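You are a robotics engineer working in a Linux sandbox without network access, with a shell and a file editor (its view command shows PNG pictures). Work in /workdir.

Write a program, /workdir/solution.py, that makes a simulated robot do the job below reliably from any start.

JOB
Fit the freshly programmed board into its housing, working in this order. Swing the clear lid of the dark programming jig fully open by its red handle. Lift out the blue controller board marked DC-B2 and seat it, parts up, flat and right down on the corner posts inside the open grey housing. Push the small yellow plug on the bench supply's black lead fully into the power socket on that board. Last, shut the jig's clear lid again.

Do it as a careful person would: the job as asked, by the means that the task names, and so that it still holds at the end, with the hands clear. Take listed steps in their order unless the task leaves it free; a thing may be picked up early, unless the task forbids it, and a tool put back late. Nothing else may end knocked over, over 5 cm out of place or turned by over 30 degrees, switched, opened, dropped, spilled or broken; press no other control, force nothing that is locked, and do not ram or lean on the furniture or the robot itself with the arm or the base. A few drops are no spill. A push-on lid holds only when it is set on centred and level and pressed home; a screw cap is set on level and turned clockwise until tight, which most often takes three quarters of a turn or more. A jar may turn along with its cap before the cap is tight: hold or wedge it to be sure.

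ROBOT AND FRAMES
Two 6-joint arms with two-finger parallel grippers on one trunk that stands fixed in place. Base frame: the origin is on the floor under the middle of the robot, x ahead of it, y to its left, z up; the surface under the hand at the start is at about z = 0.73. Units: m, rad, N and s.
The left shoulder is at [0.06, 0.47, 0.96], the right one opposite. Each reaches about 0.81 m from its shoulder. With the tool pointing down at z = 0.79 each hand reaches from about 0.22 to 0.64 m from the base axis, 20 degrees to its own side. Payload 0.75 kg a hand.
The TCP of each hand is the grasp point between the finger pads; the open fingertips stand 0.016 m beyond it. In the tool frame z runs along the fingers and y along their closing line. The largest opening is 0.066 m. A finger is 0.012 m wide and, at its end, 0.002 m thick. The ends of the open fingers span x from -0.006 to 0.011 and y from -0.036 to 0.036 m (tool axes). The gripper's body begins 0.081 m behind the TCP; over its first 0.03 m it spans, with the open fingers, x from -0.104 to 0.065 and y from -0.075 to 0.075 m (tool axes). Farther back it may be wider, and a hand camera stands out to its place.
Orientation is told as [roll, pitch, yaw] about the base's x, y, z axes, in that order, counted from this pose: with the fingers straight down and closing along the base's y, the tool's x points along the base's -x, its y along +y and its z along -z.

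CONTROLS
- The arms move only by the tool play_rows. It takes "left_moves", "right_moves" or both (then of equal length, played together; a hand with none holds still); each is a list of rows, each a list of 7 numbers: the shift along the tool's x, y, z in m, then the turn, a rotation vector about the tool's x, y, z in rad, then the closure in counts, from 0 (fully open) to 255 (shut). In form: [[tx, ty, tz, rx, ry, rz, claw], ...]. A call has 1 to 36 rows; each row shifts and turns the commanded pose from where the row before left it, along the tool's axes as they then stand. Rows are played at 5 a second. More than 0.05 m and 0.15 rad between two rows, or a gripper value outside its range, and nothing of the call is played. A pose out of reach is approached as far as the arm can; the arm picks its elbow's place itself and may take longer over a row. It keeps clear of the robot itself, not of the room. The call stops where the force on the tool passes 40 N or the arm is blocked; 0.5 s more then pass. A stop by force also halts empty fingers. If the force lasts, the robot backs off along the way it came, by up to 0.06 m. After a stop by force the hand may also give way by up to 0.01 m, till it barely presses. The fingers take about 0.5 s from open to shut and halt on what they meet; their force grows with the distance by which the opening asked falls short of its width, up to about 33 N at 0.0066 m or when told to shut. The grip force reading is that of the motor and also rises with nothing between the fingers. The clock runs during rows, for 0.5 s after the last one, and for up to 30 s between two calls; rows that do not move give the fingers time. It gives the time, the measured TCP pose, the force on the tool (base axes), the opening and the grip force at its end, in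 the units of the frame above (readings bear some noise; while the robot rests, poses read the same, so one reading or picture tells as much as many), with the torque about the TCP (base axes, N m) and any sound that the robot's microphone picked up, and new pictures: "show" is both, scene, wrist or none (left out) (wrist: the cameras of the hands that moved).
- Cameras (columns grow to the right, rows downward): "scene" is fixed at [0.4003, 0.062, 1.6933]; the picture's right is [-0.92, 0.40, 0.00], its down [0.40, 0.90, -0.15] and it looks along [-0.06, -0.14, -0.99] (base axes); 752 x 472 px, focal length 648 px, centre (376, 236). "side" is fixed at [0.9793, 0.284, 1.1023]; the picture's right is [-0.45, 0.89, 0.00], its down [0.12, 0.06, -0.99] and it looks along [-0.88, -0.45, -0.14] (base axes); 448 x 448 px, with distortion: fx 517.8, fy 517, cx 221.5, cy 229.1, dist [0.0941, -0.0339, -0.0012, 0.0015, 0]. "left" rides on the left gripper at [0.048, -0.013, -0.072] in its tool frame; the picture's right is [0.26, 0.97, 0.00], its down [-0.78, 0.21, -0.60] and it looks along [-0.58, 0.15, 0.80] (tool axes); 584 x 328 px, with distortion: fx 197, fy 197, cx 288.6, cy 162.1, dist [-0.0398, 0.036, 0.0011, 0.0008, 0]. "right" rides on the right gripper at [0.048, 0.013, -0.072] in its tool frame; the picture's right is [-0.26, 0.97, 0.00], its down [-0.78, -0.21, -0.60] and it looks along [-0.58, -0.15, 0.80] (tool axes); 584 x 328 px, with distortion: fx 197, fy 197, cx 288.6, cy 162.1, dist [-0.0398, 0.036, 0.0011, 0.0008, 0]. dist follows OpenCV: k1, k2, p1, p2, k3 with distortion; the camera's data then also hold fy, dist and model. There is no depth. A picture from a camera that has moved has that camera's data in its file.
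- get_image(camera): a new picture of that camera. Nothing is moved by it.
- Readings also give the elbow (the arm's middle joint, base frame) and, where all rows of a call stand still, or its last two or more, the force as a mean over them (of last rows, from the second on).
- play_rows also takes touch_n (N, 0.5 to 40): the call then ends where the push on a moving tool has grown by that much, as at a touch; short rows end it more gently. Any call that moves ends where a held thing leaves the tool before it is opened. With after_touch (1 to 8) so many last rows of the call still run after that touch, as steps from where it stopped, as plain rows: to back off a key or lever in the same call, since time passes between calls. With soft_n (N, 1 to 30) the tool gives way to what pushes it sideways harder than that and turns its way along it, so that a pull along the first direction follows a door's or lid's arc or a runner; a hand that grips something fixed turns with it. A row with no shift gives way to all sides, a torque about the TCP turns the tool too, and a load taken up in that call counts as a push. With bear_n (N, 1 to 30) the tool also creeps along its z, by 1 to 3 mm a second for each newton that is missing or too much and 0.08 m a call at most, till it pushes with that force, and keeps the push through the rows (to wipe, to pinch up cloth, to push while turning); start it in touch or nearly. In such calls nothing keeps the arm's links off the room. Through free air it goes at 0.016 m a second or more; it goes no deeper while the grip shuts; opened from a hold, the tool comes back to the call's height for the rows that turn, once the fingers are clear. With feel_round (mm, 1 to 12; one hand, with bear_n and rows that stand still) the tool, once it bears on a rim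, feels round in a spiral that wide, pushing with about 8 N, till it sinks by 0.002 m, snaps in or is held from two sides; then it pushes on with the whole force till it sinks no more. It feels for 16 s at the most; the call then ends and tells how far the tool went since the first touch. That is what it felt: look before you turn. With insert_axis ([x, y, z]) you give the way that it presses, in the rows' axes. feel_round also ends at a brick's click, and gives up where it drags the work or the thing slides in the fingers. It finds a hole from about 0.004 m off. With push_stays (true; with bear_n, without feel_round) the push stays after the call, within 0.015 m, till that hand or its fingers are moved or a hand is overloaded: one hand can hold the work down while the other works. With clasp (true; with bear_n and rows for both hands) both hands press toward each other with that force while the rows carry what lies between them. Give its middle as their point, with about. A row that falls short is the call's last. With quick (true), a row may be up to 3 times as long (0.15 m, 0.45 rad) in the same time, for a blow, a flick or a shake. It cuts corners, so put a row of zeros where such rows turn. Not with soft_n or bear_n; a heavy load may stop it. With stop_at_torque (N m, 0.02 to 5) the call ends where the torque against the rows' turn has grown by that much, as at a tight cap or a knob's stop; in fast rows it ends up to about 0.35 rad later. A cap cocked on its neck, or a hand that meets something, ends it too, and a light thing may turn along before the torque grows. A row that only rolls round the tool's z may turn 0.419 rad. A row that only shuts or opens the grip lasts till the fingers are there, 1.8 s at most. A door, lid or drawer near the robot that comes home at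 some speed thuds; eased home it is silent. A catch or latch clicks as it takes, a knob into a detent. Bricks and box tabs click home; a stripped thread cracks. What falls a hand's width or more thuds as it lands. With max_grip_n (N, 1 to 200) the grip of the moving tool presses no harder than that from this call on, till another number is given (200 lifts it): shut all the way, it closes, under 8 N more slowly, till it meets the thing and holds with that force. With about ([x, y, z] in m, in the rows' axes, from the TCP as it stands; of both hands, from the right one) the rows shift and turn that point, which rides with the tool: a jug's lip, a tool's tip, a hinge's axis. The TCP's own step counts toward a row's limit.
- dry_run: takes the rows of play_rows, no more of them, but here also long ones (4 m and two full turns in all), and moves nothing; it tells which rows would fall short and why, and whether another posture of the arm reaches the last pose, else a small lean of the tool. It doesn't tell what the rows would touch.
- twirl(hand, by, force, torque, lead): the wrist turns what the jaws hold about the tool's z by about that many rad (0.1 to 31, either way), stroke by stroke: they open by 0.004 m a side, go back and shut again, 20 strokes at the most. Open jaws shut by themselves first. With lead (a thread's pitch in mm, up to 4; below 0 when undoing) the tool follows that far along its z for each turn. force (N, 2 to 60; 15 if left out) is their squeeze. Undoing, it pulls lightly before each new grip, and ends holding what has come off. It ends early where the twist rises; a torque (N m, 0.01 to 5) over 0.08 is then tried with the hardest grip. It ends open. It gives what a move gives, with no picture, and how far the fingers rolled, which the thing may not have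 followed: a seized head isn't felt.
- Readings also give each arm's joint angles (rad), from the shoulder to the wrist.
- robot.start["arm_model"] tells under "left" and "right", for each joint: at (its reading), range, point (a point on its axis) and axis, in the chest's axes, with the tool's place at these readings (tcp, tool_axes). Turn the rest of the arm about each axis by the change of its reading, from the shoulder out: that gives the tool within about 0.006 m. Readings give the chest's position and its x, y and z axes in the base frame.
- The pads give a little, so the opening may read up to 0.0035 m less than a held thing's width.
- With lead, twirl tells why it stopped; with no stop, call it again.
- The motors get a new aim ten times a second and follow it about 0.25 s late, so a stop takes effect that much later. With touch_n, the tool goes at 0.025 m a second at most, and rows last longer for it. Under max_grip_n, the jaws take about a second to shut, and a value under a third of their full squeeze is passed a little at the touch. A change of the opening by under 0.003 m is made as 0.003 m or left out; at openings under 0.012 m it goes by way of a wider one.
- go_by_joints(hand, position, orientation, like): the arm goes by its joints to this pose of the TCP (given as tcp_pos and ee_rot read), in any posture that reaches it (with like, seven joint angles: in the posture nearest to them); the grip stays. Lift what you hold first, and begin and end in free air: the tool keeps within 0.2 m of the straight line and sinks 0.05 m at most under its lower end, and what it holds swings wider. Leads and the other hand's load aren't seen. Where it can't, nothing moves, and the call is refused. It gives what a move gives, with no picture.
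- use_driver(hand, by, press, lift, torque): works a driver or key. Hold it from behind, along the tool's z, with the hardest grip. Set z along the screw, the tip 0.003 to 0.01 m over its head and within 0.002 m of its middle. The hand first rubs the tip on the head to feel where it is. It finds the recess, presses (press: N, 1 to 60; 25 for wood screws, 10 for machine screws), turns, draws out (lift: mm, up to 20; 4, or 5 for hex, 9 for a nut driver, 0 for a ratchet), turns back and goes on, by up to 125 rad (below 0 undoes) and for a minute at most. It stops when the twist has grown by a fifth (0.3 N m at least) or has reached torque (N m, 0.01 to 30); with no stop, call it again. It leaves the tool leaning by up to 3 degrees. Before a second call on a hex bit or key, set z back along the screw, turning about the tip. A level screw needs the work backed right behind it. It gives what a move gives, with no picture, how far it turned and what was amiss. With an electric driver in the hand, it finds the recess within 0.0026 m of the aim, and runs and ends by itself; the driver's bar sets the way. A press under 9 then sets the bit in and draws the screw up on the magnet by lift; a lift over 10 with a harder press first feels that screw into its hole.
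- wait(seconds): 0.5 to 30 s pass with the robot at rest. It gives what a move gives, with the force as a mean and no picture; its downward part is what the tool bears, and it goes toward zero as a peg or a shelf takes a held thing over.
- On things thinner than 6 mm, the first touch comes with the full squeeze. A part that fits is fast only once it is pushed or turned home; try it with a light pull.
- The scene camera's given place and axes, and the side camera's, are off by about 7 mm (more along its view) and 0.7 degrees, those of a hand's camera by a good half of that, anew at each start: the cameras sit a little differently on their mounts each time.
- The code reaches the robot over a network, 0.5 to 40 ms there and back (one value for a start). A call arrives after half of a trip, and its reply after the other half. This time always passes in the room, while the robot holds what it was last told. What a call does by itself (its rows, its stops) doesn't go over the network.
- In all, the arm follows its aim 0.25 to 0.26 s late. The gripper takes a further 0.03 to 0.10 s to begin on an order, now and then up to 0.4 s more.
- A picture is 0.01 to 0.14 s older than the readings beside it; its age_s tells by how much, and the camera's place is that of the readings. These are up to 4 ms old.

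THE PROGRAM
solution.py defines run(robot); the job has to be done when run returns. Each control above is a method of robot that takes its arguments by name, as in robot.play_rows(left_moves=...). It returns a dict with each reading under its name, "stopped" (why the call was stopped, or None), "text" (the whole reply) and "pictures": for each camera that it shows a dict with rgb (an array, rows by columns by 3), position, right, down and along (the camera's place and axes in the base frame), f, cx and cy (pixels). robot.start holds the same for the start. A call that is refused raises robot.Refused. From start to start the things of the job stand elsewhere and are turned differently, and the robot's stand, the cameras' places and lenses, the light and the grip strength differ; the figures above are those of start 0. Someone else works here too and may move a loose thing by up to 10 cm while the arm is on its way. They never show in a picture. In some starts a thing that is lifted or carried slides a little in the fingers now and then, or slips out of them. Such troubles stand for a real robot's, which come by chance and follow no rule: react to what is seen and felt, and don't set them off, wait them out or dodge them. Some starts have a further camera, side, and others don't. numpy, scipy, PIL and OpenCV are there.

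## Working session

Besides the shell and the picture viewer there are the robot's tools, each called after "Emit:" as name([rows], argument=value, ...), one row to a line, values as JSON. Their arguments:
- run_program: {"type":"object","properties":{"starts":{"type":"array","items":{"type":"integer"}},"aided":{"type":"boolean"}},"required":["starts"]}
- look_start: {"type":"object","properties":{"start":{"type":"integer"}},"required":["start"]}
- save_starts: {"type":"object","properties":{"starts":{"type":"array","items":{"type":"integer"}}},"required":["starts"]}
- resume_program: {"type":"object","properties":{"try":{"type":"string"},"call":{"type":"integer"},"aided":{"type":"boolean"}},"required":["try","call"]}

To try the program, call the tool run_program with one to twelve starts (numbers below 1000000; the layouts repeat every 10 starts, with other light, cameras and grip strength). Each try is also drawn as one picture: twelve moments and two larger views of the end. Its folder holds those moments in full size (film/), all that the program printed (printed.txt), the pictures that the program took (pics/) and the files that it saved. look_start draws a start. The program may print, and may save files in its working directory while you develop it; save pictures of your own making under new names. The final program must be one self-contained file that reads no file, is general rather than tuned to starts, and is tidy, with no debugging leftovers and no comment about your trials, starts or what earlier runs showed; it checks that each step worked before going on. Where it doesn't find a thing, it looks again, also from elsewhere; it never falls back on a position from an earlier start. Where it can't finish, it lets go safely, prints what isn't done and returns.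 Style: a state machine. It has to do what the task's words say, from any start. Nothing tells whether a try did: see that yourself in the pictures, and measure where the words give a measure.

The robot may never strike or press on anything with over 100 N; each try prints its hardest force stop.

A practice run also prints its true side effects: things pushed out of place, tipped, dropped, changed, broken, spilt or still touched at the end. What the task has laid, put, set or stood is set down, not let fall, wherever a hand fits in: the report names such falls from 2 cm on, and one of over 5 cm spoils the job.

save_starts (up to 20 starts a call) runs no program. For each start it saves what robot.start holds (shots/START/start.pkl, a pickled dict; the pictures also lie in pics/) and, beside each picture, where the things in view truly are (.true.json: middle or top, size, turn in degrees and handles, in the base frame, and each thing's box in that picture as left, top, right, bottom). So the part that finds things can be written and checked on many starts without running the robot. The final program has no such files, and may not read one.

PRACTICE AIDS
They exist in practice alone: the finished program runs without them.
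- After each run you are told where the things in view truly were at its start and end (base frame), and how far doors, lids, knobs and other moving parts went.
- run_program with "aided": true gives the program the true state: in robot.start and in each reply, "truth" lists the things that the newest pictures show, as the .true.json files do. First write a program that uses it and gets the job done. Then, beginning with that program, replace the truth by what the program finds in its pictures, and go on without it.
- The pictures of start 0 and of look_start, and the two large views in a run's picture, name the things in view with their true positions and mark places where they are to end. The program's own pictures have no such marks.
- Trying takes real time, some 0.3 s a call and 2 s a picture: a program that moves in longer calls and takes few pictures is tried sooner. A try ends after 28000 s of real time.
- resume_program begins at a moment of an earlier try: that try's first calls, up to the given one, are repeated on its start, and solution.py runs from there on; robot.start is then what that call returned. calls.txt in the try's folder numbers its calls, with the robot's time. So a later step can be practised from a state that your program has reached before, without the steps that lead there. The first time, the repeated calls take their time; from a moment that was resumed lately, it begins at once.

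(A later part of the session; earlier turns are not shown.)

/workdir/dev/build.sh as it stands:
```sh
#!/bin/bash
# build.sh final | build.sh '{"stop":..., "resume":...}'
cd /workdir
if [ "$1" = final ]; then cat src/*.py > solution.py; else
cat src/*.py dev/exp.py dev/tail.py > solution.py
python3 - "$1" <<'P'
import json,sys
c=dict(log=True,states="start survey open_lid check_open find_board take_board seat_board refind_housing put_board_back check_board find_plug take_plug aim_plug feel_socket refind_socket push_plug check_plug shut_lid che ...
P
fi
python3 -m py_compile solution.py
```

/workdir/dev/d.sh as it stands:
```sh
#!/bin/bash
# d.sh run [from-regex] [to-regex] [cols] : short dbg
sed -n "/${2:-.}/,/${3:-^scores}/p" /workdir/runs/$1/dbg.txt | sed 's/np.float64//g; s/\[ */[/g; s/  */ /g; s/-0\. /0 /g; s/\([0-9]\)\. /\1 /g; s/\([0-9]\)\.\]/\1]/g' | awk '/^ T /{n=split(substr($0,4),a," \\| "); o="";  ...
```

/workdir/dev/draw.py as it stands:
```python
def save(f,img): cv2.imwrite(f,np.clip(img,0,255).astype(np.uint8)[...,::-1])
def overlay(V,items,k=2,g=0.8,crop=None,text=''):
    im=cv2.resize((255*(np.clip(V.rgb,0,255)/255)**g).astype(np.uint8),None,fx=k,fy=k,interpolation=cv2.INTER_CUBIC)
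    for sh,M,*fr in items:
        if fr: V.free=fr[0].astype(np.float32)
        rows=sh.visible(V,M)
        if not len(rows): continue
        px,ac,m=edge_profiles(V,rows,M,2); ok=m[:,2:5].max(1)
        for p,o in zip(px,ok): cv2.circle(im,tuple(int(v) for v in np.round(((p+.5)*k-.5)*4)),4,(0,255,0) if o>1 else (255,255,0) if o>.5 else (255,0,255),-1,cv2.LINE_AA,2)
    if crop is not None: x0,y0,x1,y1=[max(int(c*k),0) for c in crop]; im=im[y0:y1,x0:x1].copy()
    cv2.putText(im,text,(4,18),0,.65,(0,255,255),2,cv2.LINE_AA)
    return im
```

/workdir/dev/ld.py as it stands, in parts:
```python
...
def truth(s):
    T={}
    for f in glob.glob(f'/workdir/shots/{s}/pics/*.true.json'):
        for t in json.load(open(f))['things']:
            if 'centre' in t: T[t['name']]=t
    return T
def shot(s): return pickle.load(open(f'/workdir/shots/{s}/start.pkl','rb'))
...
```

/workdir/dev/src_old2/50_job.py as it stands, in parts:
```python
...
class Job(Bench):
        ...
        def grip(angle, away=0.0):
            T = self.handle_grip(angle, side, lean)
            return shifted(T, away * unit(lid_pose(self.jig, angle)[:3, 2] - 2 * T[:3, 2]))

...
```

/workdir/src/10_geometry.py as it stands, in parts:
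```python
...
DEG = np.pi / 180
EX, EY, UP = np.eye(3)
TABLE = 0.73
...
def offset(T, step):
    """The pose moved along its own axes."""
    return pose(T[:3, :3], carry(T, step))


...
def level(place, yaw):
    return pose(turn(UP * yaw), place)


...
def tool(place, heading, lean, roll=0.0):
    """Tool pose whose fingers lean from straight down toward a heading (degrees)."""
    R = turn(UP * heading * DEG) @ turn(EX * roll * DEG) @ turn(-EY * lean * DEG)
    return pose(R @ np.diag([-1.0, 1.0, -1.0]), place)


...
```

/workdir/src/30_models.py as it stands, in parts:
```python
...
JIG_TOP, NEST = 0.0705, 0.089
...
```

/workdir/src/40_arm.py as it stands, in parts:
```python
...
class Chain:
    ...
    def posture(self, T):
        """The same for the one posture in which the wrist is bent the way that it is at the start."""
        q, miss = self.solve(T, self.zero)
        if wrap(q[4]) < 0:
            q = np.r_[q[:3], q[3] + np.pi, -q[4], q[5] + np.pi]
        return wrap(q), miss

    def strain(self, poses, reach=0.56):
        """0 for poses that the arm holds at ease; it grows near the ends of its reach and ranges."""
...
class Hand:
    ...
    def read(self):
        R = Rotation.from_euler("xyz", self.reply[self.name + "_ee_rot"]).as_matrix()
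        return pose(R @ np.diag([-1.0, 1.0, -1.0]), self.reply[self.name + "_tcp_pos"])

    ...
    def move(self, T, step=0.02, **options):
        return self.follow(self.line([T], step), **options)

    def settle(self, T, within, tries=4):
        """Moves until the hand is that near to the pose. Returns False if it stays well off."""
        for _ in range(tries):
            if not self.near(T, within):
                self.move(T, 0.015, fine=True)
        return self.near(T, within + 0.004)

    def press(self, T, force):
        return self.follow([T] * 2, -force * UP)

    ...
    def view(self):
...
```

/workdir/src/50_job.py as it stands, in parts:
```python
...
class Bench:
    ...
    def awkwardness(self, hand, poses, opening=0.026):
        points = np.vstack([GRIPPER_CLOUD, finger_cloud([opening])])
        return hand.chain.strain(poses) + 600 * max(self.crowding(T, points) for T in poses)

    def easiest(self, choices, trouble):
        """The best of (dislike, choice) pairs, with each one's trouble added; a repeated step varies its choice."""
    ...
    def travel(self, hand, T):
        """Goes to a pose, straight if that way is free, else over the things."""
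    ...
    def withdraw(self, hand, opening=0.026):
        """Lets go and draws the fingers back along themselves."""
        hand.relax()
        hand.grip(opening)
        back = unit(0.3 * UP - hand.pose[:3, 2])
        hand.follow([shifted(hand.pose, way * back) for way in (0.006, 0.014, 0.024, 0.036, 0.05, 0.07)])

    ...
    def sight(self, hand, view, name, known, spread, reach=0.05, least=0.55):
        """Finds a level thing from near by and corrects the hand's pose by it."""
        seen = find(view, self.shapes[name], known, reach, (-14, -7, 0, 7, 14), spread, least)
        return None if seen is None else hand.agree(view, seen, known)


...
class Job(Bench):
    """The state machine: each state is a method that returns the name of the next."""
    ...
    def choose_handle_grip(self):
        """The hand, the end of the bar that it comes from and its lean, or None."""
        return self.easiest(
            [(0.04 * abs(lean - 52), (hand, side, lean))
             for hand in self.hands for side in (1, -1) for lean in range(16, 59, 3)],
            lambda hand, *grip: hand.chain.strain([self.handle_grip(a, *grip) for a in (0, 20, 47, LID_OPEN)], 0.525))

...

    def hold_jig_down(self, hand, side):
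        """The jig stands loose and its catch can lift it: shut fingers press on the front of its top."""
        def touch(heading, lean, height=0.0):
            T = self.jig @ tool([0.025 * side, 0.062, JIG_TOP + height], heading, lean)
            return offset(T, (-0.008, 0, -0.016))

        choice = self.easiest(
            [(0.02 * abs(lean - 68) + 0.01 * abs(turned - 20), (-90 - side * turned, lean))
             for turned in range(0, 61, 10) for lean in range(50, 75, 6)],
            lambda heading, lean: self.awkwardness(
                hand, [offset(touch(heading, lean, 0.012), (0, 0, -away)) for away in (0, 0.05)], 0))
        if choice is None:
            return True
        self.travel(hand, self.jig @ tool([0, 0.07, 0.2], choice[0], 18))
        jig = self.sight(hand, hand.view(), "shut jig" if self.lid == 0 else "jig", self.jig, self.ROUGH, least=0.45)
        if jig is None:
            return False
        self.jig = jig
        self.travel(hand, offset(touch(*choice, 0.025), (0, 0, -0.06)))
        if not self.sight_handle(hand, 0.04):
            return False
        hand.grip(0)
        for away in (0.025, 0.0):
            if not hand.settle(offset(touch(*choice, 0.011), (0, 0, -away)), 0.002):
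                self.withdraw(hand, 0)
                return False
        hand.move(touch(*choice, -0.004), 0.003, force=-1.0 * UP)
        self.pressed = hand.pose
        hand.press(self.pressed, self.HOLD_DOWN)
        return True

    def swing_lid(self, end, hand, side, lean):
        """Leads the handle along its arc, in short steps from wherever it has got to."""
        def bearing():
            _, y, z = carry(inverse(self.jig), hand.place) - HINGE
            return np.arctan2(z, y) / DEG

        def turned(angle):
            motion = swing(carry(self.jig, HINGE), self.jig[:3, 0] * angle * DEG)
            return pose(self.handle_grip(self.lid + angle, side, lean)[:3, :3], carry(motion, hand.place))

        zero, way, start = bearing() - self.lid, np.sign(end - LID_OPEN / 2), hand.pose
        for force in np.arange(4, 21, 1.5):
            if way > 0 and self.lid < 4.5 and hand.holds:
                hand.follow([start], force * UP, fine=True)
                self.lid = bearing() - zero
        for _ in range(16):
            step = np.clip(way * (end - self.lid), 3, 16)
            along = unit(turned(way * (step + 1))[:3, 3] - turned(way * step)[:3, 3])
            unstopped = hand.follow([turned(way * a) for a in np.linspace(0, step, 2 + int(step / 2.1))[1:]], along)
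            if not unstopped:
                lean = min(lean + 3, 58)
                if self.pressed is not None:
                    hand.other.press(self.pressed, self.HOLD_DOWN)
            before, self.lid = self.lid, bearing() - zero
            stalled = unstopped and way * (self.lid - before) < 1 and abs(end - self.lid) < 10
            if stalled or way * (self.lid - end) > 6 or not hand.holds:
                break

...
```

```bash
cd /workdir; cat > /tmp/a.py <<'E'
exec(open('dev/ld.py').read())
class R: Refused=KeyError
for k in (0,1,3,6):
    R.start=shot(k); j=Job(R); T=truth(k); b=T['controller board']; j.jig=level([*b['centre'][:2],TABLE],(b['yaw']+180)*DEG)
    hand,side,lean=j.choose_handle_grip(); print(k,hand.name,side,lean); hand=hand.other
    def touch(heading, lean, height=0.0, away=0.0):
        T = j.jig @ tool([0.025 * side, 0.065, JIG_TOP + height], heading, -lean)
        return offset(T, (0.001, 0, -0.015 - away))
    for turned in range(-40,51,10):
        P=lambda l:[touch(90-side*turned, l, *a) for a in ((.007,0),(.07,.06))]
        print(turned,[f"{hand.chain.strain(P(l)):.1f}/{j.awkwardness(hand, P(l), 0):.1f}" for l in range(44,63,6)],hand.chain.posture(touch(90-side*turned,56))[0].round(2),hand.chain.posture(P(56)[1])[0].round(2))
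E
python3 /tmp/a.py
```

```text
0 right 1 43
-40 ['0.0/5.1', '0.0/4.5', '0.0/3.5', '0.0/2.4'] [ 1.01  0.66  1.82 -1.65  0.73 -0.82] [ 1.12  0.35  1.93 -1.37  0.81 -1.11]
-30 ['0.1/5.2', '0.0/3.9', '0.0/2.3', '0.0/0.7'] [ 0.96  0.62  1.92 -1.95  0.61 -0.69] [ 1.05  0.28  2.06 -1.57  0.63 -1.06]
-20 ['1.9/5.9', '0.7/2.8', '0.1/0.5', '0.0/0.0'] [ 0.89  0.59  1.99 -2.31  0.52 -0.49] [ 0.96  0.22  2.16 -1.87  0.45 -0.93]
-10 ['5.7/8.1', '4.8/5.5', '2.0/2.1', '0.0/0.0'] [ 0.81  0.57  2.04 -2.76  0.47 -0.23] [ 0.85  0.18  2.21 -2.4   0.29 -0.59]
0 ['7.9/9.0', '8.9/9.6', '5.4/5.5', '6.2/6.2'] [0.73 0.57 2.05 3.04 0.45 0.06] [0.72 0.17 2.23 2.91 0.24 0.19]
10 ['3.9/6.3', '2.6/3.3', '1.0/1.1', '0.0/0.0'] [0.65 0.58 2.02 2.56 0.48 0.35] [0.6  0.19 2.19 2.12 0.35 0.78]
20 ['0.9/4.9', '0.2/2.4', '0.0/0.4', '0.0/0.0'] [0.57 0.6  1.97 2.15 0.56 0.58] [0.49 0.24 2.12 1.72 0.53 1.  ]
30 ['0.0/5.1', '0.0/4.0', '0.0/2.3', '0.0/0.7'] [0.51 0.64 1.88 1.81 0.66 0.75] [0.41 0.31 2.01 1.48 0.71 1.08]
40 ['0.0/5.1', '0.0/4.5', '0.0/3.5', '0.0/2.4'] [0.46 0.69 1.77 1.55 0.78 0.86] [0.36 0.39 1.86 1.3  0.89 1.12]
50 ['0.0/5.1', '0.0/4.5', '0.0/5.7', '0.0/4.4'] [0.43 0.75 1.64 1.35 0.93 0.94] [0.33 0.49 1.69 1.17 1.07 1.14]
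1 right 1 52
-40 ['0.0/5.1', '0.0/4.5', '0.0/3.5', '0.0/2.4'] [ 0.89  0.65  1.86 -1.79  0.66 -0.77] [ 0.99  0.32  1.98 -1.46  0.71 -1.1 ]
-30 ['0.8/5.9', '0.2/4.2', '0.0/2.3', '0.0/0.7'] [ 0.83  0.61  1.94 -2.12  0.55 -0.61] [ 0.91  0.25  2.1  -1.7   0.53 -1.02]
-20 ['3.8/7.8', '2.4/4.5', '0.9/1.3', '0.0/0.0'] [ 0.76  0.59  2.   -2.53  0.48 -0.37] [ 0.81  0.21  2.17 -2.09  0.35 -0.81]
-10 ['8.1/10.5', '8.6/9.3', '4.4/4.5', '5.3/5.3'] [ 0.68  0.58  2.03 -3.01  0.44 -0.08] [ 0.69  0.18  2.21 -2.86  0.23 -0.23]
0 ['6.0/7.1', '5.1/5.8', '2.2/2.3', '0.1/0.1'] [0.59 0.58 2.02 2.77 0.45 0.23] [0.56 0.19 2.2  2.42 0.28 0.58]
10 ['2.1/4.5', '0.8/1.5', '0.2/0.3', '0.0/0.0'] [0.51 0.6  1.98 2.32 0.51 0.49] [0.45 0.23 2.14 1.87 0.44 0.93]
20 ['0.2/4.2', '0.0/2.2', '0.0/0.4', '0.0/0.0'] [0.45 0.63 1.91 1.95 0.6  0.69] [0.36 0.28 2.05 1.58 0.62 1.06]
30 ['0.0/5.1', '0.0/3.9', '0.0/2.3', '0.0/0.8'] [0.39 0.67 1.81 1.65 0.72 0.83] [0.29 0.36 1.92 1.37 0.8  1.12]
40 ['0.0/5.1', '0.0/4.5', '0.0/3.5', '0.0/2.4'] [0.36 0.73 1.68 1.43 0.86 0.92] [0.25 0.45 1.76 1.22 0.98 1.14]
50 ['0.0/5.1', '0.0/4.5', '0.0/5.7', '0.0/4.4'] [0.33 0.79 1.53 1.25 1.01 0.98] [0.23 0.56 1.57 1.11 1.16 1.15]
3 right 1 37
-40 ['0.0/5.1', '0.0/4.5', '0.0/3.5', '0.0/2.4'] [ 1.13  0.69  1.76 -1.53  0.8  -0.87] [ 1.23  0.4   1.85 -1.29  0.91 -1.12]
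-30 ['0.0/5.1', '0.0/3.9', '0.0/2.3', '0.0/0.7'] [ 1.08  0.64  1.87 -1.78  0.67 -0.77] [ 1.18  0.31  1.99 -1.46  0.73 -1.09]
-20 ['0.7/4.7', '0.2/2.3', '0.0/0.4', '0.0/0.0'] [ 1.02  0.61  1.96 -2.11  0.56 -0.6 ] [ 1.1   0.25  2.11 -1.69  0.54 -1.01]
-10 ['3.5/6.0', '2.2/2.9', '0.8/0.9', '0.0/0.0'] [ 0.95  0.58  2.02 -2.51  0.49 -0.38] [ 1.    0.2   2.19 -2.07  0.37 -0.82]
0 ['7.6/8.8', '8.1/8.8', '3.3/3.4', '4.3/4.3'] [ 0.87  0.57  2.04 -2.99  0.45 -0.09] [ 0.88  0.17  2.22 -2.81  0.24 -0.27]
10 ['6.2/8.6', '5.5/6.2', '2.2/2.4', '0.3/0.3'] [0.78 0.57 2.04 2.81 0.46 0.2 ] [0.75 0.18 2.21 2.47 0.28 0.53]
20 ['2.2/6.2', '0.9/3.0', '0.2/0.6', '0.0/0.0'] [0.7  0.59 2.   2.35 0.51 0.47] [0.64 0.21 2.16 1.9  0.43 0.91]
30 ['0.2/5.3', '0.0/3.9', '0.0/2.3', '0.0/0.8'] [0.63 0.62 1.93 1.98 0.6  0.67] [0.55 0.27 2.07 1.6  0.61 1.05]
40 ['0.0/5.1', '0.0/4.5', '0.0/3.5', '0.0/2.4'] [0.58 0.66 1.83 1.68 0.72 0.81] [0.48 0.34 1.94 1.39 0.79 1.1 ]
50 ['0.0/5.1', '0.0/4.5', '0.0/5.7', '0.0/4.4'] [0.54 0.71 1.71 1.45 0.85 0.9 ] [0.43 0.44 1.79 1.23 0.97 1.13]
6 right 1 52
-40 ['0.0/5.1', '0.0/4.5', '0.0/3.5', '0.0/2.4'] [ 0.88  0.75  1.63 -1.63  0.63 -0.98] [ 0.97  0.45  1.77 -1.37  0.71 -1.24]
-30 ['0.5/5.6', '0.3/4.3', '0.0/2.3', '0.0/0.7'] [ 0.83  0.71  1.72 -1.93  0.49 -0.83] [ 0.9   0.38  1.89 -1.57  0.51 -1.18]
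-20 ['3.3/7.3', '2.7/4.8', '1.4/1.8', '0.1/0.1'] [ 0.76  0.68  1.78 -2.35  0.38 -0.57] [ 0.81  0.33  1.97 -1.89  0.32 -1.02]
-10 ['8.0/10.4', '7.7/8.4', '4.9/5.0', '3.2/3.2'] [ 0.69  0.67  1.81 -2.93  0.32 -0.16] [ 0.7   0.31  2.01 -2.67  0.17 -0.41]
0 ['6.2/7.3', '5.4/6.1', '3.7/3.8', '0.6/0.6'] [0.62 0.67 1.81 2.71 0.34 0.32] [0.59 0.31 2.   2.29 0.21 0.73]
10 ['2.0/4.4', '1.6/2.3', '0.6/0.7', '0.0/0.0'] [0.55 0.69 1.76 2.18 0.42 0.67] [0.49 0.34 1.95 1.75 0.39 1.1 ]
20 ['0.1/4.1', '0.0/2.2', '0.0/0.4', '0.0/0.0'] [0.49 0.72 1.69 1.81 0.54 0.89] [0.41 0.4  1.85 1.49 0.58 1.21]
30 ['0.0/5.1', '0.0/3.9', '0.0/2.3', '0.0/0.7'] [0.44 0.77 1.58 1.54 0.69 1.02] [0.35 0.47 1.72 1.32 0.78 1.25]
40 ['0.0/5.1', '0.0/4.5', '0.0/3.5', '0.0/2.4'] [0.4  0.84 1.45 1.34 0.85 1.1 ] [0.31 0.57 1.55 1.18 0.97 1.27]
50 ['0.0/5.1', '0.0/4.5', '0.0/5.7', '0.0/4.4'] [0.38 0.92 1.27 1.19 1.03 1.15] [0.28 0.69 1.33 1.08 1.17 1.28]
```

```bash
cd /workdir; python3 - <<'E'
s=open('src/50_job.py').read()
a=s.index('    def hold_jig_down'); b=s.index('    def swing_lid')
s=s[:a]+'''    def hold_jig_down(self, hand, side):
        """The jig stands loose and its catch can lift it: shut fingers reach under the lid and press on its top.

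        The hand has its camera on top, so that it sees the jig in the posture in which it goes in.
        """
        def touch(heading, lean, height, away=0.0):
            T = self.jig @ tool([0.025 * side, 0.065, JIG_TOP + height], heading, -lean)
            return offset(T, (0.001, 0, -0.015 - away))

        choice = self.easiest(
            [(0.1 * abs(lean - 57) + 0.02 * abs(turned - 25), (90 - side * turned, lean))
             for turned in range(-40, 41, 5) for lean in (51, 54, 57, 60)],
            lambda *choice: self.awkwardness(hand, [touch(*choice, 0.005), touch(*choice, 0.07, 0.06)], 0))
        if choice is None:
            return True
        for height, away, spread in ((0.07, 0.06, self.ROUGH), (0.012, 0.045, self.FINE)):
            self.travel(hand, touch(*choice, height, away))
            jig = self.sight(hand, hand.view(), "shut jig" if self.lid == 0 else "jig", self.jig, spread, least=0.45)
            if jig is None:
                return False
            self.jig = jig
            hand.grip(0)
        if not hand.settle(touch(*choice, 0.005, 0.006), 0.002):
            self.withdraw(hand, 0)
            return False
        hand.move(touch(*choice, -0.004), 0.003, force=-1.0 * UP)
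        self.pressed = hand.pose
        hand.press(self.pressed, self.HOLD_DOWN)
        return True

'''+s[b:]
open('src/50_job.py','w').write(s)
E
dev/build.sh '{"holdonly":true}'
```

```text
(no output)
```

Emit:
run_program(starts=[54,63,76,71], aided=true)

```text
start 54: the program ran to its end; ended at 35 s after 16 calls; force stops 0; side effects: jig is still touched; picture: runs/027_start54/film.png
truly, at the start (base frame, m): programming jig lid middle [0.487, 0.036, 0.843], turned to -0.0 degrees (shut 0.0, open 95.0); controller board middle [0.484, 0.039, 0.823], turned -135.0 degrees; controller housing top [0.375, -0.12, 0.741], turned -135.0 degrees; supply lead plug middle [0.433, -0.291, 0.748], turned -3.0 degrees; programming jig power button middle [0.367, 0.038, 0.758], slid to -0.0 (shut 0.0, open 0.002); jig spring pins middle [0.484, 0.039, 0.813], slid to 0.0012 (shut 0.0, open 0.001); firmware dial middle [0.396, 0.078, 0.76], turned to 0.0 degrees (shut 0.0, open 90.0); controller housing middle [0.375, -0.12, 0.746], turned -135.0 degrees; jig test key middle [0.45, 0.121, 0.75], slid to -0.0 (shut 0.0, open 0.002); programming jig middle [0.491, 0.032, 0.788], turned -135.0 degrees; memory chip middle [0.365, -0.314, 0.734], turned -138.0 degrees; jig program key middle [0.477, 0.148, 0.75], slid to -0.0 (shut 0.0, open 0.002); memory chip middle [0.333, -0.346, 0.734], turned -135.0 degrees; memory chip middle [0.301, -0.378, 0.734], turned -132.0 degrees; housing cover middle [0.12, -0.262, 0.734], turned -135.0 degrees; programming jig plug middle [0.558, -0.163, 0.751], turned -135.0 degrees
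truly, at the end (base frame, m): programming jig lid middle [0.487, 0.036, 0.843], turned to -0.0 degrees (shut 0.0, open 95.0); controller board middle [0.484, 0.039, 0.823], turned -135.0 degrees; controller housing top [0.375, -0.12, 0.741], turned -135.0 degrees; supply lead plug middle [0.433, -0.291, 0.748], turned -3.0 degrees; jig spring pins middle [0.484, 0.039, 0.813], slid to 0.0012 (shut 0.0, open 0.001); firmware dial middle [0.396, 0.078, 0.76], turned to 0.0 degrees (shut 0.0, open 90.0); programming jig middle [0.491, 0.032, 0.788], turned -135.0 degrees; programming jig power button middle [0.367, 0.038, 0.758], slid to -0.0 (shut 0.0, open 0.002); programming jig cord middle [0.537, -0.094, 0.746]; controller housing middle [0.375, -0.12, 0.746], turned -135.0 degrees; programming jig plug middle [0.558, -0.163, 0.751], turned -135.0 degrees; memory chip middle [0.301, -0.378, 0.734], turned -132.0 degrees; memory chip middle [0.333, -0.346, 0.734], turned -135.0 degrees; memory chip middle [0.365, -0.314, 0.734], turned -138.0 degrees; supply lead middle [0.626, -0.181, 0.739]; terminal screwdriver middle [0.409, -0.381, 0.738], turned -140.0 degrees
truly, parts that move: programming jig lid turns from 0 (shut) to 95 (open) degrees: -0 at the start, -0 to -0 on the way, -0 at the end; programming jig power button slides from 0 (shut) to 2 (open) mm: -0 at the start, -0 to -0 on the way, -0 at the end; jig spring pins slides from 0 (shut) to 1 (open) mm: 1.2 at the start, 1.2 to 1.2 on the way, 1.2 at the end; firmware dial turns from 0 (shut) to 90 (open) degrees: 0 at the start, 0 to 0 on the way, 0 at the end; jig test key slides from 0 (shut) to 2 (open) mm: -0 at the start, -0 to -0 on the way, -0 at the end; jig program key slides from 0 (shut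) to 2 (open) mm: -0 at the start, -0 to -0 on the way, -0 at the end; chip erase key slides from 0 (shut) to 2 (open) mm: -0 at the start, -0 to -0 on the way, -0 at the end; chip write key slides from 0 (shut) to 2 (open) mm: -0 at the start, -0 to -0 on the way, -0 at the end

start 63: the program ran to its end; ended at 27 s after 13 calls; force stops 0; side effects: jig is still touched; picture: runs/027_start63/film.png
truly, at the start (base frame, m): programming jig lid middle [0.452, 0.001, 0.843], turned to -0.0 degrees (shut 0.0, open 95.0); controller board middle [0.449, 0.004, 0.823], turned -135.0 degrees; controller housing top [0.339, -0.156, 0.741], turned -135.0 degrees; supply lead plug middle [0.44, -0.271, 0.748], turned -122.0 degrees; firmware dial middle [0.36, 0.043, 0.76], turned to 0.0 degrees (shut 0.0, open 90.0); programming jig power button middle [0.332, 0.003, 0.758], slid to -0.0 (shut 0.0, open 0.002); controller housing middle [0.339, -0.156, 0.746], turned -135.0 degrees; jig test key middle [0.415, 0.086, 0.75], slid to -0.0 (shut 0.0, open 0.002); programming jig middle [0.456, -0.004, 0.788], turned -135.0 degrees; jig program key middle [0.442, 0.113, 0.75], slid to -0.0 (shut 0.0, open 0.002); memory chip middle [0.33, -0.349, 0.734], turned -138.0 degrees; programming jig plug middle [0.523, -0.198, 0.751], turned -135.0 degrees; programming jig cord middle [0.501, -0.129, 0.746]; memory chip middle [0.298, -0.381, 0.734], turned -135.0 degrees; terminal screwdriver middle [0.373, -0.416, 0.738], turned -140.0 degrees; memory chip middle [0.266, -0.413, 0.734], turned -132.0 degrees
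truly, at the end (base frame, m): programming jig lid middle [0.452, 0.001, 0.843], turned to -0.0 degrees (shut 0.0, open 95.0); controller board middle [0.449, 0.004, 0.823], turned -135.0 degrees; controller housing top [0.339, -0.156, 0.741], turned -135.0 degrees; supply lead plug middle [0.44, -0.271, 0.748], turned -122.0 degrees; firmware dial middle [0.36, 0.043, 0.76], turned to 0.0 degrees (shut 0.0, open 90.0); programming jig middle [0.456, -0.004, 0.788], turned -135.0 degrees; programming jig power button middle [0.332, 0.003, 0.758], slid to -0.0 (shut 0.0, open 0.002); programming jig cord middle [0.501, -0.129, 0.746]; controller housing middle [0.339, -0.156, 0.746], turned -135.0 degrees; programming jig plug middle [0.523, -0.198, 0.751], turned -135.0 degrees; supply lead middle [0.59, -0.198, 0.738]; memory chip middle [0.298, -0.381, 0.734], turned -135.0 degrees; memory chip middle [0.33, -0.349, 0.734], turned -138.0 degrees; memory chip middle [0.266, -0.413, 0.734], turned -132.0 degrees; terminal screwdriver middle [0.373, -0.416, 0.738], turned -140.0 degrees; chip write key middle [0.438, -0.489, 0.762], slid to -0.0 (shut 0.0, open 0.002)
truly, parts that move: programming jig lid turns from 0 (shut) to 95 (open) degrees: -0 at the start, -0 to -0 on the way, -0 at the end; firmware dial turns from 0 (shut) to 90 (open) degrees: 0 at the start, 0 to 0 on the way, 0 at the end; programming jig power button slides from 0 (shut) to 2 (open) mm: -0 at the start, -0 to -0 on the way, -0 at the end; jig test key slides from 0 (shut) to 2 (open) mm: -0 at the start, -0 to -0 on the way, -0 at the end; jig program key slides from 0 (shut) to 2 (open) mm: -0 at the start, -0 to -0 on the way, -0 at the end; chip write key slides from 0 (shut) to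 2 (open) mm: -0 at the start, -0 to -0 on the way, -0 at the end; chip erase key slides from 0 (shut) to 2 (open) mm: -0 at the start, -0 to -0 on the way, -0 at the end; chip socket lever turns from 0 (shut) to 85 (open) degrees: 85 at the start, 85 to 85 on the way, 85 at the end

start 76: the program ran to its end; ended at 30 s after 14 calls; force stops 0; side effects: jig is still touched; picture: runs/027_start76/film.png
truly, at the start (base frame, m): programming jig lid middle [0.558, 0.036, 0.843], turned to -0.0 degrees (shut 0.0, open 95.0); controller board middle [0.555, 0.039, 0.823], turned -135.0 degrees; controller housing top [0.445, -0.12, 0.741], turned -135.0 degrees; supply lead plug middle [0.558, -0.238, 0.748], turned -11.0 degrees; housing cover middle [0.191, -0.262, 0.734], turned -135.0 degrees; controller housing middle [0.445, -0.12, 0.746], turned -135.0 degrees; programming jig power button middle [0.438, 0.038, 0.758], slid to -0.0 (shut 0.0, open 0.002); firmware dial middle [0.466, 0.078, 0.76], turned to 0.0 degrees (shut 0.0, open 90.0); microwave timer dial middle [0.307, 1.136, 0.948], turned to 0.0 degrees (shut 0.0, open 300.0); memory chip middle [0.436, -0.314, 0.734], turned -138.0 degrees; memory chip middle [0.404, -0.346, 0.734], turned -135.0 degrees
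truly, at the end (base frame, m): programming jig lid middle [0.558, 0.036, 0.843], turned to -0.0 degrees (shut 0.0, open 95.0); controller board middle [0.555, 0.039, 0.823], turned -135.0 degrees; controller housing top [0.445, -0.12, 0.741], turned -135.0 degrees; supply lead plug middle [0.558, -0.238, 0.748], turned -11.0 degrees; jig program key middle [0.548, 0.148, 0.75], slid to -0.0 (shut 0.0, open 0.002); firmware dial middle [0.466, 0.078, 0.76], turned to 0.0 degrees (shut 0.0, open 90.0); programming jig middle [0.562, 0.032, 0.788], turned -135.0 degrees; programming jig power button middle [0.438, 0.038, 0.758], slid to -0.0 (shut 0.0, open 0.002); programming jig cord middle [0.607, -0.094, 0.746]; controller housing middle [0.445, -0.12, 0.746], turned -135.0 degrees; programming jig plug middle [0.629, -0.163, 0.751], turned -135.0 degrees; lithium cell middle [0.254, -0.428, 0.739], turned -131.0 degrees; memory chip middle [0.372, -0.378, 0.734], turned -132.0 degrees; lithium cell middle [0.289, -0.464, 0.739], turned -133.0 degrees; memory chip middle [0.404, -0.346, 0.734], turned -135.0 degrees; supply lead middle [0.714, -0.172, 0.738]
truly, parts that move: programming jig lid turns from 0 (shut) to 95 (open) degrees: -0 at the start, -0 to -0 on the way, -0 at the end; programming jig power button slides from 0 (shut) to 2 (open) mm: -0 at the start, -0 to -0 on the way, -0 at the end; firmware dial turns from 0 (shut) to 90 (open) degrees: 0 at the start, 0 to 0 on the way, 0 at the end; microwave timer dial turns from 0 (shut) to 300 (open) degrees: 0 at the start, 0 to 0 on the way, 0 at the end; jig test key slides from 0 (shut) to 2 (open) mm: -0 at the start, -0 to -0 on the way, -0 at the end; jig program key slides from 0 (shut) to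 2 (open) mm: -0 at the start, -0 to -0 on the way, -0 at the end; charger start key slides from 0 (shut) to 2 (open) mm: -0 at the start, -0 to -0 on the way, -0 at the end; charger storage key slides from 0 (shut) to 2 (open) mm: -0 at the start, -0 to -0 on the way, -0 at the end

start 71: the program ran to its end; ended at 30 s after 14 calls; force stops 0; side effects: jig is still touched; picture: runs/027_start71/film.png
truly, at the start (base frame, m): programming jig lid middle [0.522, 0.072, 0.843], turned to -0.0 degrees (shut 0.0, open 95.0); controller board middle [0.52, 0.074, 0.823], turned -135.0 degrees; controller housing top [0.41, -0.085, 0.741], turned -135.0 degrees; supply lead plug middle [0.443, -0.199, 0.748], turned 125.0 degrees; programming jig power button middle [0.403, 0.074, 0.758], slid to -0.0 (shut 0.0, open 0.002); firmware dial middle [0.431, 0.114, 0.76], turned to 0.0 degrees (shut 0.0, open 90.0); controller housing middle [0.41, -0.085, 0.746], turned -135.0 degrees; housing cover middle [0.156, -0.226, 0.734], turned -135.0 degrees; jig test key middle [0.485, 0.157, 0.75], slid to -0.0 (shut 0.0, open 0.002); programming jig middle [0.527, 0.067, 0.788], turned -135.0 degrees; memory chip middle [0.4, -0.279, 0.734], turned -138.0 degrees; memory chip middle [0.368, -0.31, 0.734], turned -135.0 degrees; memory chip middle [0.337, -0.342, 0.734], turned -132.0 degrees; lithium cell middle [0.218, -0.393, 0.739], turned -131.0 degrees
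truly, at the end (base frame, m): programming jig lid middle [0.522, 0.072, 0.843], turned to -0.0 degrees (shut 0.0, open 95.0); controller board middle [0.52, 0.074, 0.823], turned -135.0 degrees; controller housing top [0.41, -0.085, 0.741], turned -135.0 degrees; supply lead plug middle [0.443, -0.199, 0.748], turned 125.0 degrees; firmware dial middle [0.431, 0.114, 0.76], turned to 0.0 degrees (shut 0.0, open 90.0); programming jig middle [0.527, 0.067, 0.788], turned -135.0 degrees; programming jig power button middle [0.403, 0.074, 0.758], slid to -0.0 (shut 0.0, open 0.002); programming jig cord middle [0.572, -0.058, 0.746]; controller housing middle [0.41, -0.085, 0.746], turned -135.0 degrees; programming jig plug middle [0.594, -0.127, 0.751], turned -135.0 degrees; supply lead middle [0.631, -0.123, 0.737]; memory chip middle [0.337, -0.342, 0.734], turned -132.0 degrees; lithium cell middle [0.254, -0.428, 0.739], turned -133.0 degrees; lithium cell middle [0.218, -0.393, 0.739], turned -131.0 degrees; memory chip middle [0.368, -0.31, 0.734], turned -135.0 degrees; lithium cell middle [0.286, -0.46, 0.739], turned -135.0 degrees
truly, parts that move: programming jig lid turns from 0 (shut) to 95 (open) degrees: -0 at the start, -0 to -0 on the way, -0 at the end; programming jig power button slides from 0 (shut) to 2 (open) mm: -0 at the start, -0 to -0 on the way, -0 at the end; firmware dial turns from 0 (shut) to 90 (open) degrees: 0 at the start, 0 to 0 on the way, 0 at the end; jig test key slides from 0 (shut) to 2 (open) mm: -0 at the start, -0 to -0 on the way, -0 at the end; chip erase key slides from 0 (shut) to 2 (open) mm: -0 at the start, -0 to -0 on the way, -0 at the end; charger start key slides from 0 (shut) to 2 (open) mm: -0 at the start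, -0 to -0 on the way, -0 at the end; chip write key slides from 0 (shut) to 2 (open) mm: -0 at the start, -0 to -0 on the way, -0 at the end; charger storage key slides from 0 (shut) to 2 (open) mm: -0 at the start, -0 to -0 on the way, -0 at the end
```

```bash
cd /workdir; for r in runs/027_*; do echo $r; dev/d.sh $(basename $r) '== open_lid' '^END' | grep -v 'grip\|^END'; grep ^scores $r/dbg.txt; done; python3 - <<'E'
import cv2,numpy as np,glob
I=[cv2.imread(f) for s in (54,76) for f in sorted(glob.glob(f'runs/027_start{s}/ov/*.jpg'))[3:5]]
cv2.imwrite('view/a.png',np.vstack([np.hstack(I[:2]),np.hstack(I[2:])]))
E
```

```text
runs/027_start54
== open_lid 4 lid 0
 choice ['right', 1, 43] 0.15 0.8s
 choice [70, 57] 0.95 0.2s
5 l at [428.3 152.8 910.2] miss [4.5 5.4 2 ] 1.2 w65.9 
 T | brd 484,39,823 y-135 t0 | hou 375,-120,746 y-135 t0 | jig 491,32,788 y-135 t0 | lid -0.0 | plg 433,-291,748 y-3 t0
 agree l [486.4 37.6 730 ] y44.5 t0.0 twist [-0.3 1.1 -1.8] shift [1.4 -9.1 -0.6]
8 l at [439 145.1 846.5] miss [-1 1.6 -0.5] 0.4 w0.0 
 agree l [486.4 37.6 730 ] y44.5 t0.0 twist [-1.3 0.1 -1.6] shift [2.8 -10 -0.5]
10 l at [449.1 115.8 815.4] miss [2.4 1.2 2.4] 0.5 w0.0 
11 l at [453.8 116.5 822 ] miss [-2.3 0.5 -4.2] 0.6 w0.0 
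12 l at [449.5 117.5 816 ] miss [2 -0.5 1.8] 0.4 w0.0 
13 l at [451.2 116.6 817.3] miss [0.3 0.4 0.5] 0.1 w0.0 
14 l at [456 110.5 813.2] miss [-2.4 1.9 -7.6] 1.0 F[0 0 -1] read [-5.7 3.6 13 ] w0.0 s0.377
15 l at [454.7 110.4 813 ] miss [1.3 0.1 0.2] 1.1 F[0 0 -8] read [-1.8 0.2 16.8] w0.0 s0.377
scores 0:0.96/0.96/0.96 0:0.86/0.86/0.86 3:0.92 4:0.86 6:0.73 9:0.65
runs/027_start63
== open_lid 4 lid 0
 choice ['right', 1, 34] 0.00 0.9s
 choice [65, 57] 1.03 0.2s
5 l at [389.9 110 908.8] miss [3.7 2.6 3.4] 0.8 w65.9 
 T | brd 449,4,823 y-135 t0 | hou 339,-156,746 y-135 t0 | jig 456,-4,788 y-135 t0 | lid -0.0 | plg 440,-271,748 y-122 t0
 agree l [443.3 -9.6 730 ] y45.0 t0.0 twist [0.6 -1.7 1.1] shift [-1.8 -11.6 1.6]
8 l at [395.2 99.5 845.6] miss [2.8 1.3 0.4] 0.5 w0.0 
 agree l [443.3 -9.6 730 ] y45.0 t0.0 twist [0 -1.4 0.9] shift [0.1 -10.7 -2.3]
10 l at [409.5 69.2 816.9] miss [-0.4 0.9 0.9] 0.3 w0.0 
11 l at [414.2 62.6 813.9] miss [-3.4 2.7 -8.4] 0.9 F[0 0 -1] read [-5.6 5 12.6] w0.0 s0.384
12 l at [412.7 62.8 813.9] miss [1.5 -0.2 0 ] 1.5 F[0 0 -8] read [-3.1 2.3 16.6] w0.0 s0.385
scores 0:0.97/0.97/0.97 0:0.92/0.92/0.92 3:0.90 4:0.93 6:0.61 9:0.56
runs/027_start71
== open_lid 4 lid 0
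 choice ['right', 1, 52] 2.91 1.5s
 choice [70, 57] 0.94 0.2s
5 l at [470.2 186.7 906.1] miss [4.7 2.7 6.1] 1.4 w66.0 
 T | brd 520,74,823 y-135 t0 | hou 410,-85,746 y-135 t0 | jig 527,67,788 y-135 t0 | lid -0.0 | plg 443,-199,748 y125 t0
 agree l [530.2 69.6 730 ] y45.3 t0.0 twist [1.4 -0.6 -1.1] shift [5.8 -11.1 -3.7]
8 l at [480.2 175 844.3] miss [0.1 3 1.7] 0.5 w0.0 
 agree l [530.2 69.6 730 ] y45.3 t0.0 twist [0.1 -1.2 -1.3] shift [5.8 -11.5 -6 ]
10 l at [492 148.3 816.7] miss [2.2 0.2 1.1] 0.3 w0.0 
11 l at [494.8 148.9 817.6] miss [-0.6 -0.4 0.2] 0.3 w0.0 
12 l at [498.7 143.7 811.7] miss [-2.3 0.2 -6.2] 0.7 F[0 0 -1] read [-9.6 5 11.6] w0.0 s0.396
13 l at [497.4 143.7 811.6] miss [1.3 0 0.1] 1.6 F[0 0 -8] read [3.1 0.5 18.5] w0.0 s0.396
scores 0:0.97/0.97/0.97 0:0.92/0.92/0.92 3:0.92 4:0.92 6:0.73 9:0.62
runs/027_start76
== open_lid 4 lid 0
 choice ['right', 1, 55] 4.58 1.8s
 choice [65, 57] 1.03 0.2s
5 l at [519.6 181.4 907 ] miss [-2.4 -6.4 5.2] 0.9 w65.9 
 T | brd 555,39,823 y-135 t0 | jig 562,32,788 y-135 t0 | lid -0.0 | plg 558,-238,748 y-11 t0
 agree l [546 29.8 730 ] y45.2 t0.0 twist [-3.2 2.9 6.5] shift [0 0 5.2]
8 l at [502.1 142.9 844.6] miss [-1.8 -2.9 1.4] 0.4 w0.0 
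 T | hou 445,-120,746 y-135 t0
 agree l [546 29.8 730 ] y45.2 t0.0 twist [-3.4 2.9 7 ] shift [1 0 1.2]
10 l at [513.3 108.9 815.6] miss [-1.7 0.4 2.1] 0.4 w0.0 
11 l at [511.1 109.9 816.7] miss [0.5 -0.6 1 ] 0.3 w0.0 
12 l at [516.5 104.4 812.4] miss [-3.1 0.2 -6.9] 0.8 F[0 0 -1] read [-10.6 6 11.2] w0.0 s0.461
13 l at [515.6 105.1 812.5] miss [0.9 -0.7 -0.1] 2.1 F[0 0 -8] read [-3.4 1.9 20.3] w0.0 s0.462
scores 0:0.86/0.86/0.86 0:0.97/0.97/0.97 3:0.47 4:0.79 6:0.74 9:0.72
```

View /workdir/view/a.png

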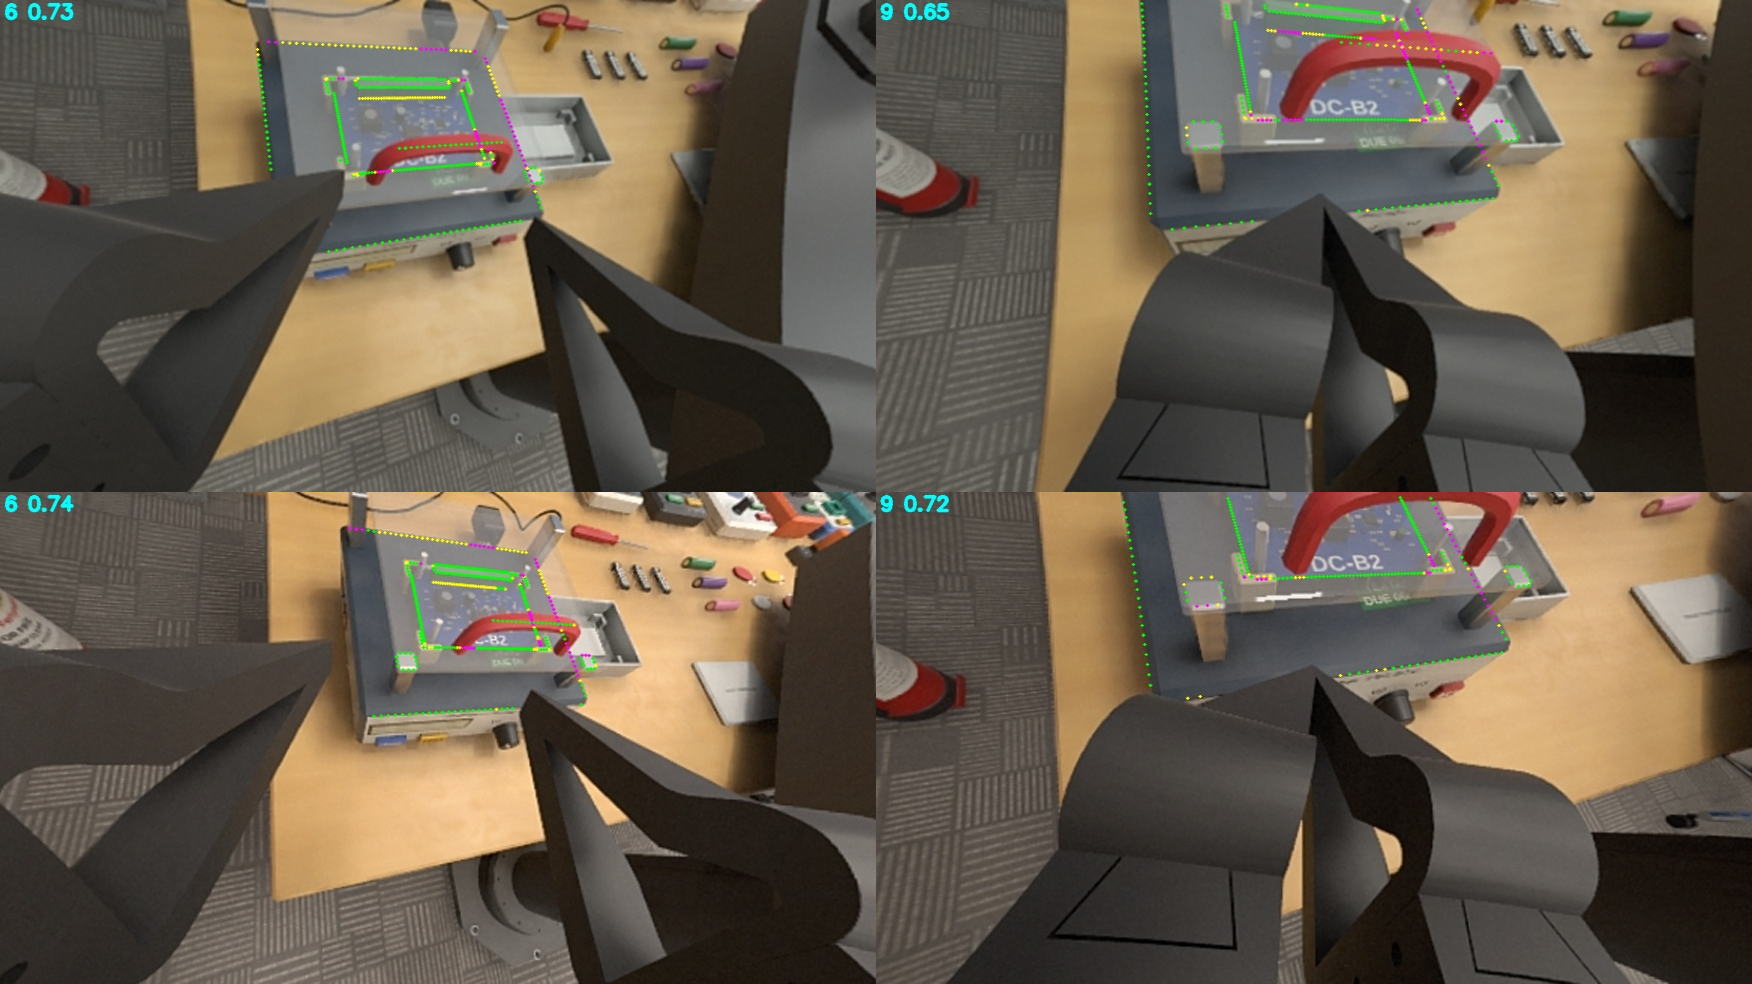

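```bash
cd /workdir; sed -i 's/touch(\*choice, 0.005, 0.006)/touch(*choice, 0.007, 0.006)/' src/50_job.py; cp runs/027_start76/ov/003.jpg /tmp/x.jpg; python3 -c "
import cv2; cv2.imwrite('view/a.png',cv2.imread('/tmp/x.jpg'))"; for r in runs/02[35]_*; do grep ^scores $r/dbg.txt | cut -d' ' -f4,5 | tr '\n' ' '; echo $r; done
```

```text
3:0.92 4:0.95 runs/023_start50
3:0.89 4:0.89 runs/023_start52
3:0.87 4:0.83 runs/023_start53
3:0.92 4:0.86 runs/023_start54
3:0.37 5:0.29 runs/023_start56
3:0.87 4:0.87 runs/023_start57
3:0.90 4:0.92 runs/023_start58
3:0.92 4:0.85 runs/023_start59
3:0.87 4:0.83 runs/025_start53
3:0.92 4:0.86 runs/025_start54
3:0.92 4:0.85 runs/025_start59
3:0.84 4:0.85 runs/025_start61
3:0.92 4:0.94 runs/025_start65
3:0.90 4:0.78 runs/025_start66
```

View /workdir/view/a.png

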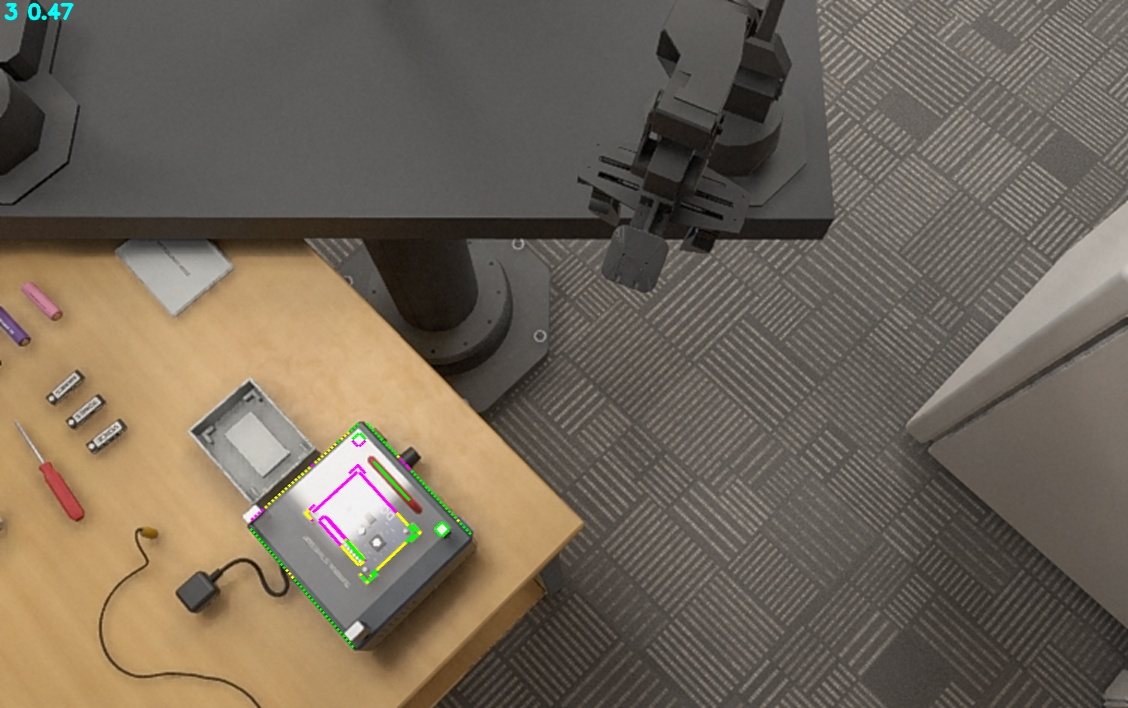

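```bash
cd /workdir; dev/build.sh '{}'; rm -rf dev/src_028; cp -r src dev/src_028
```

```text
(no output)
```

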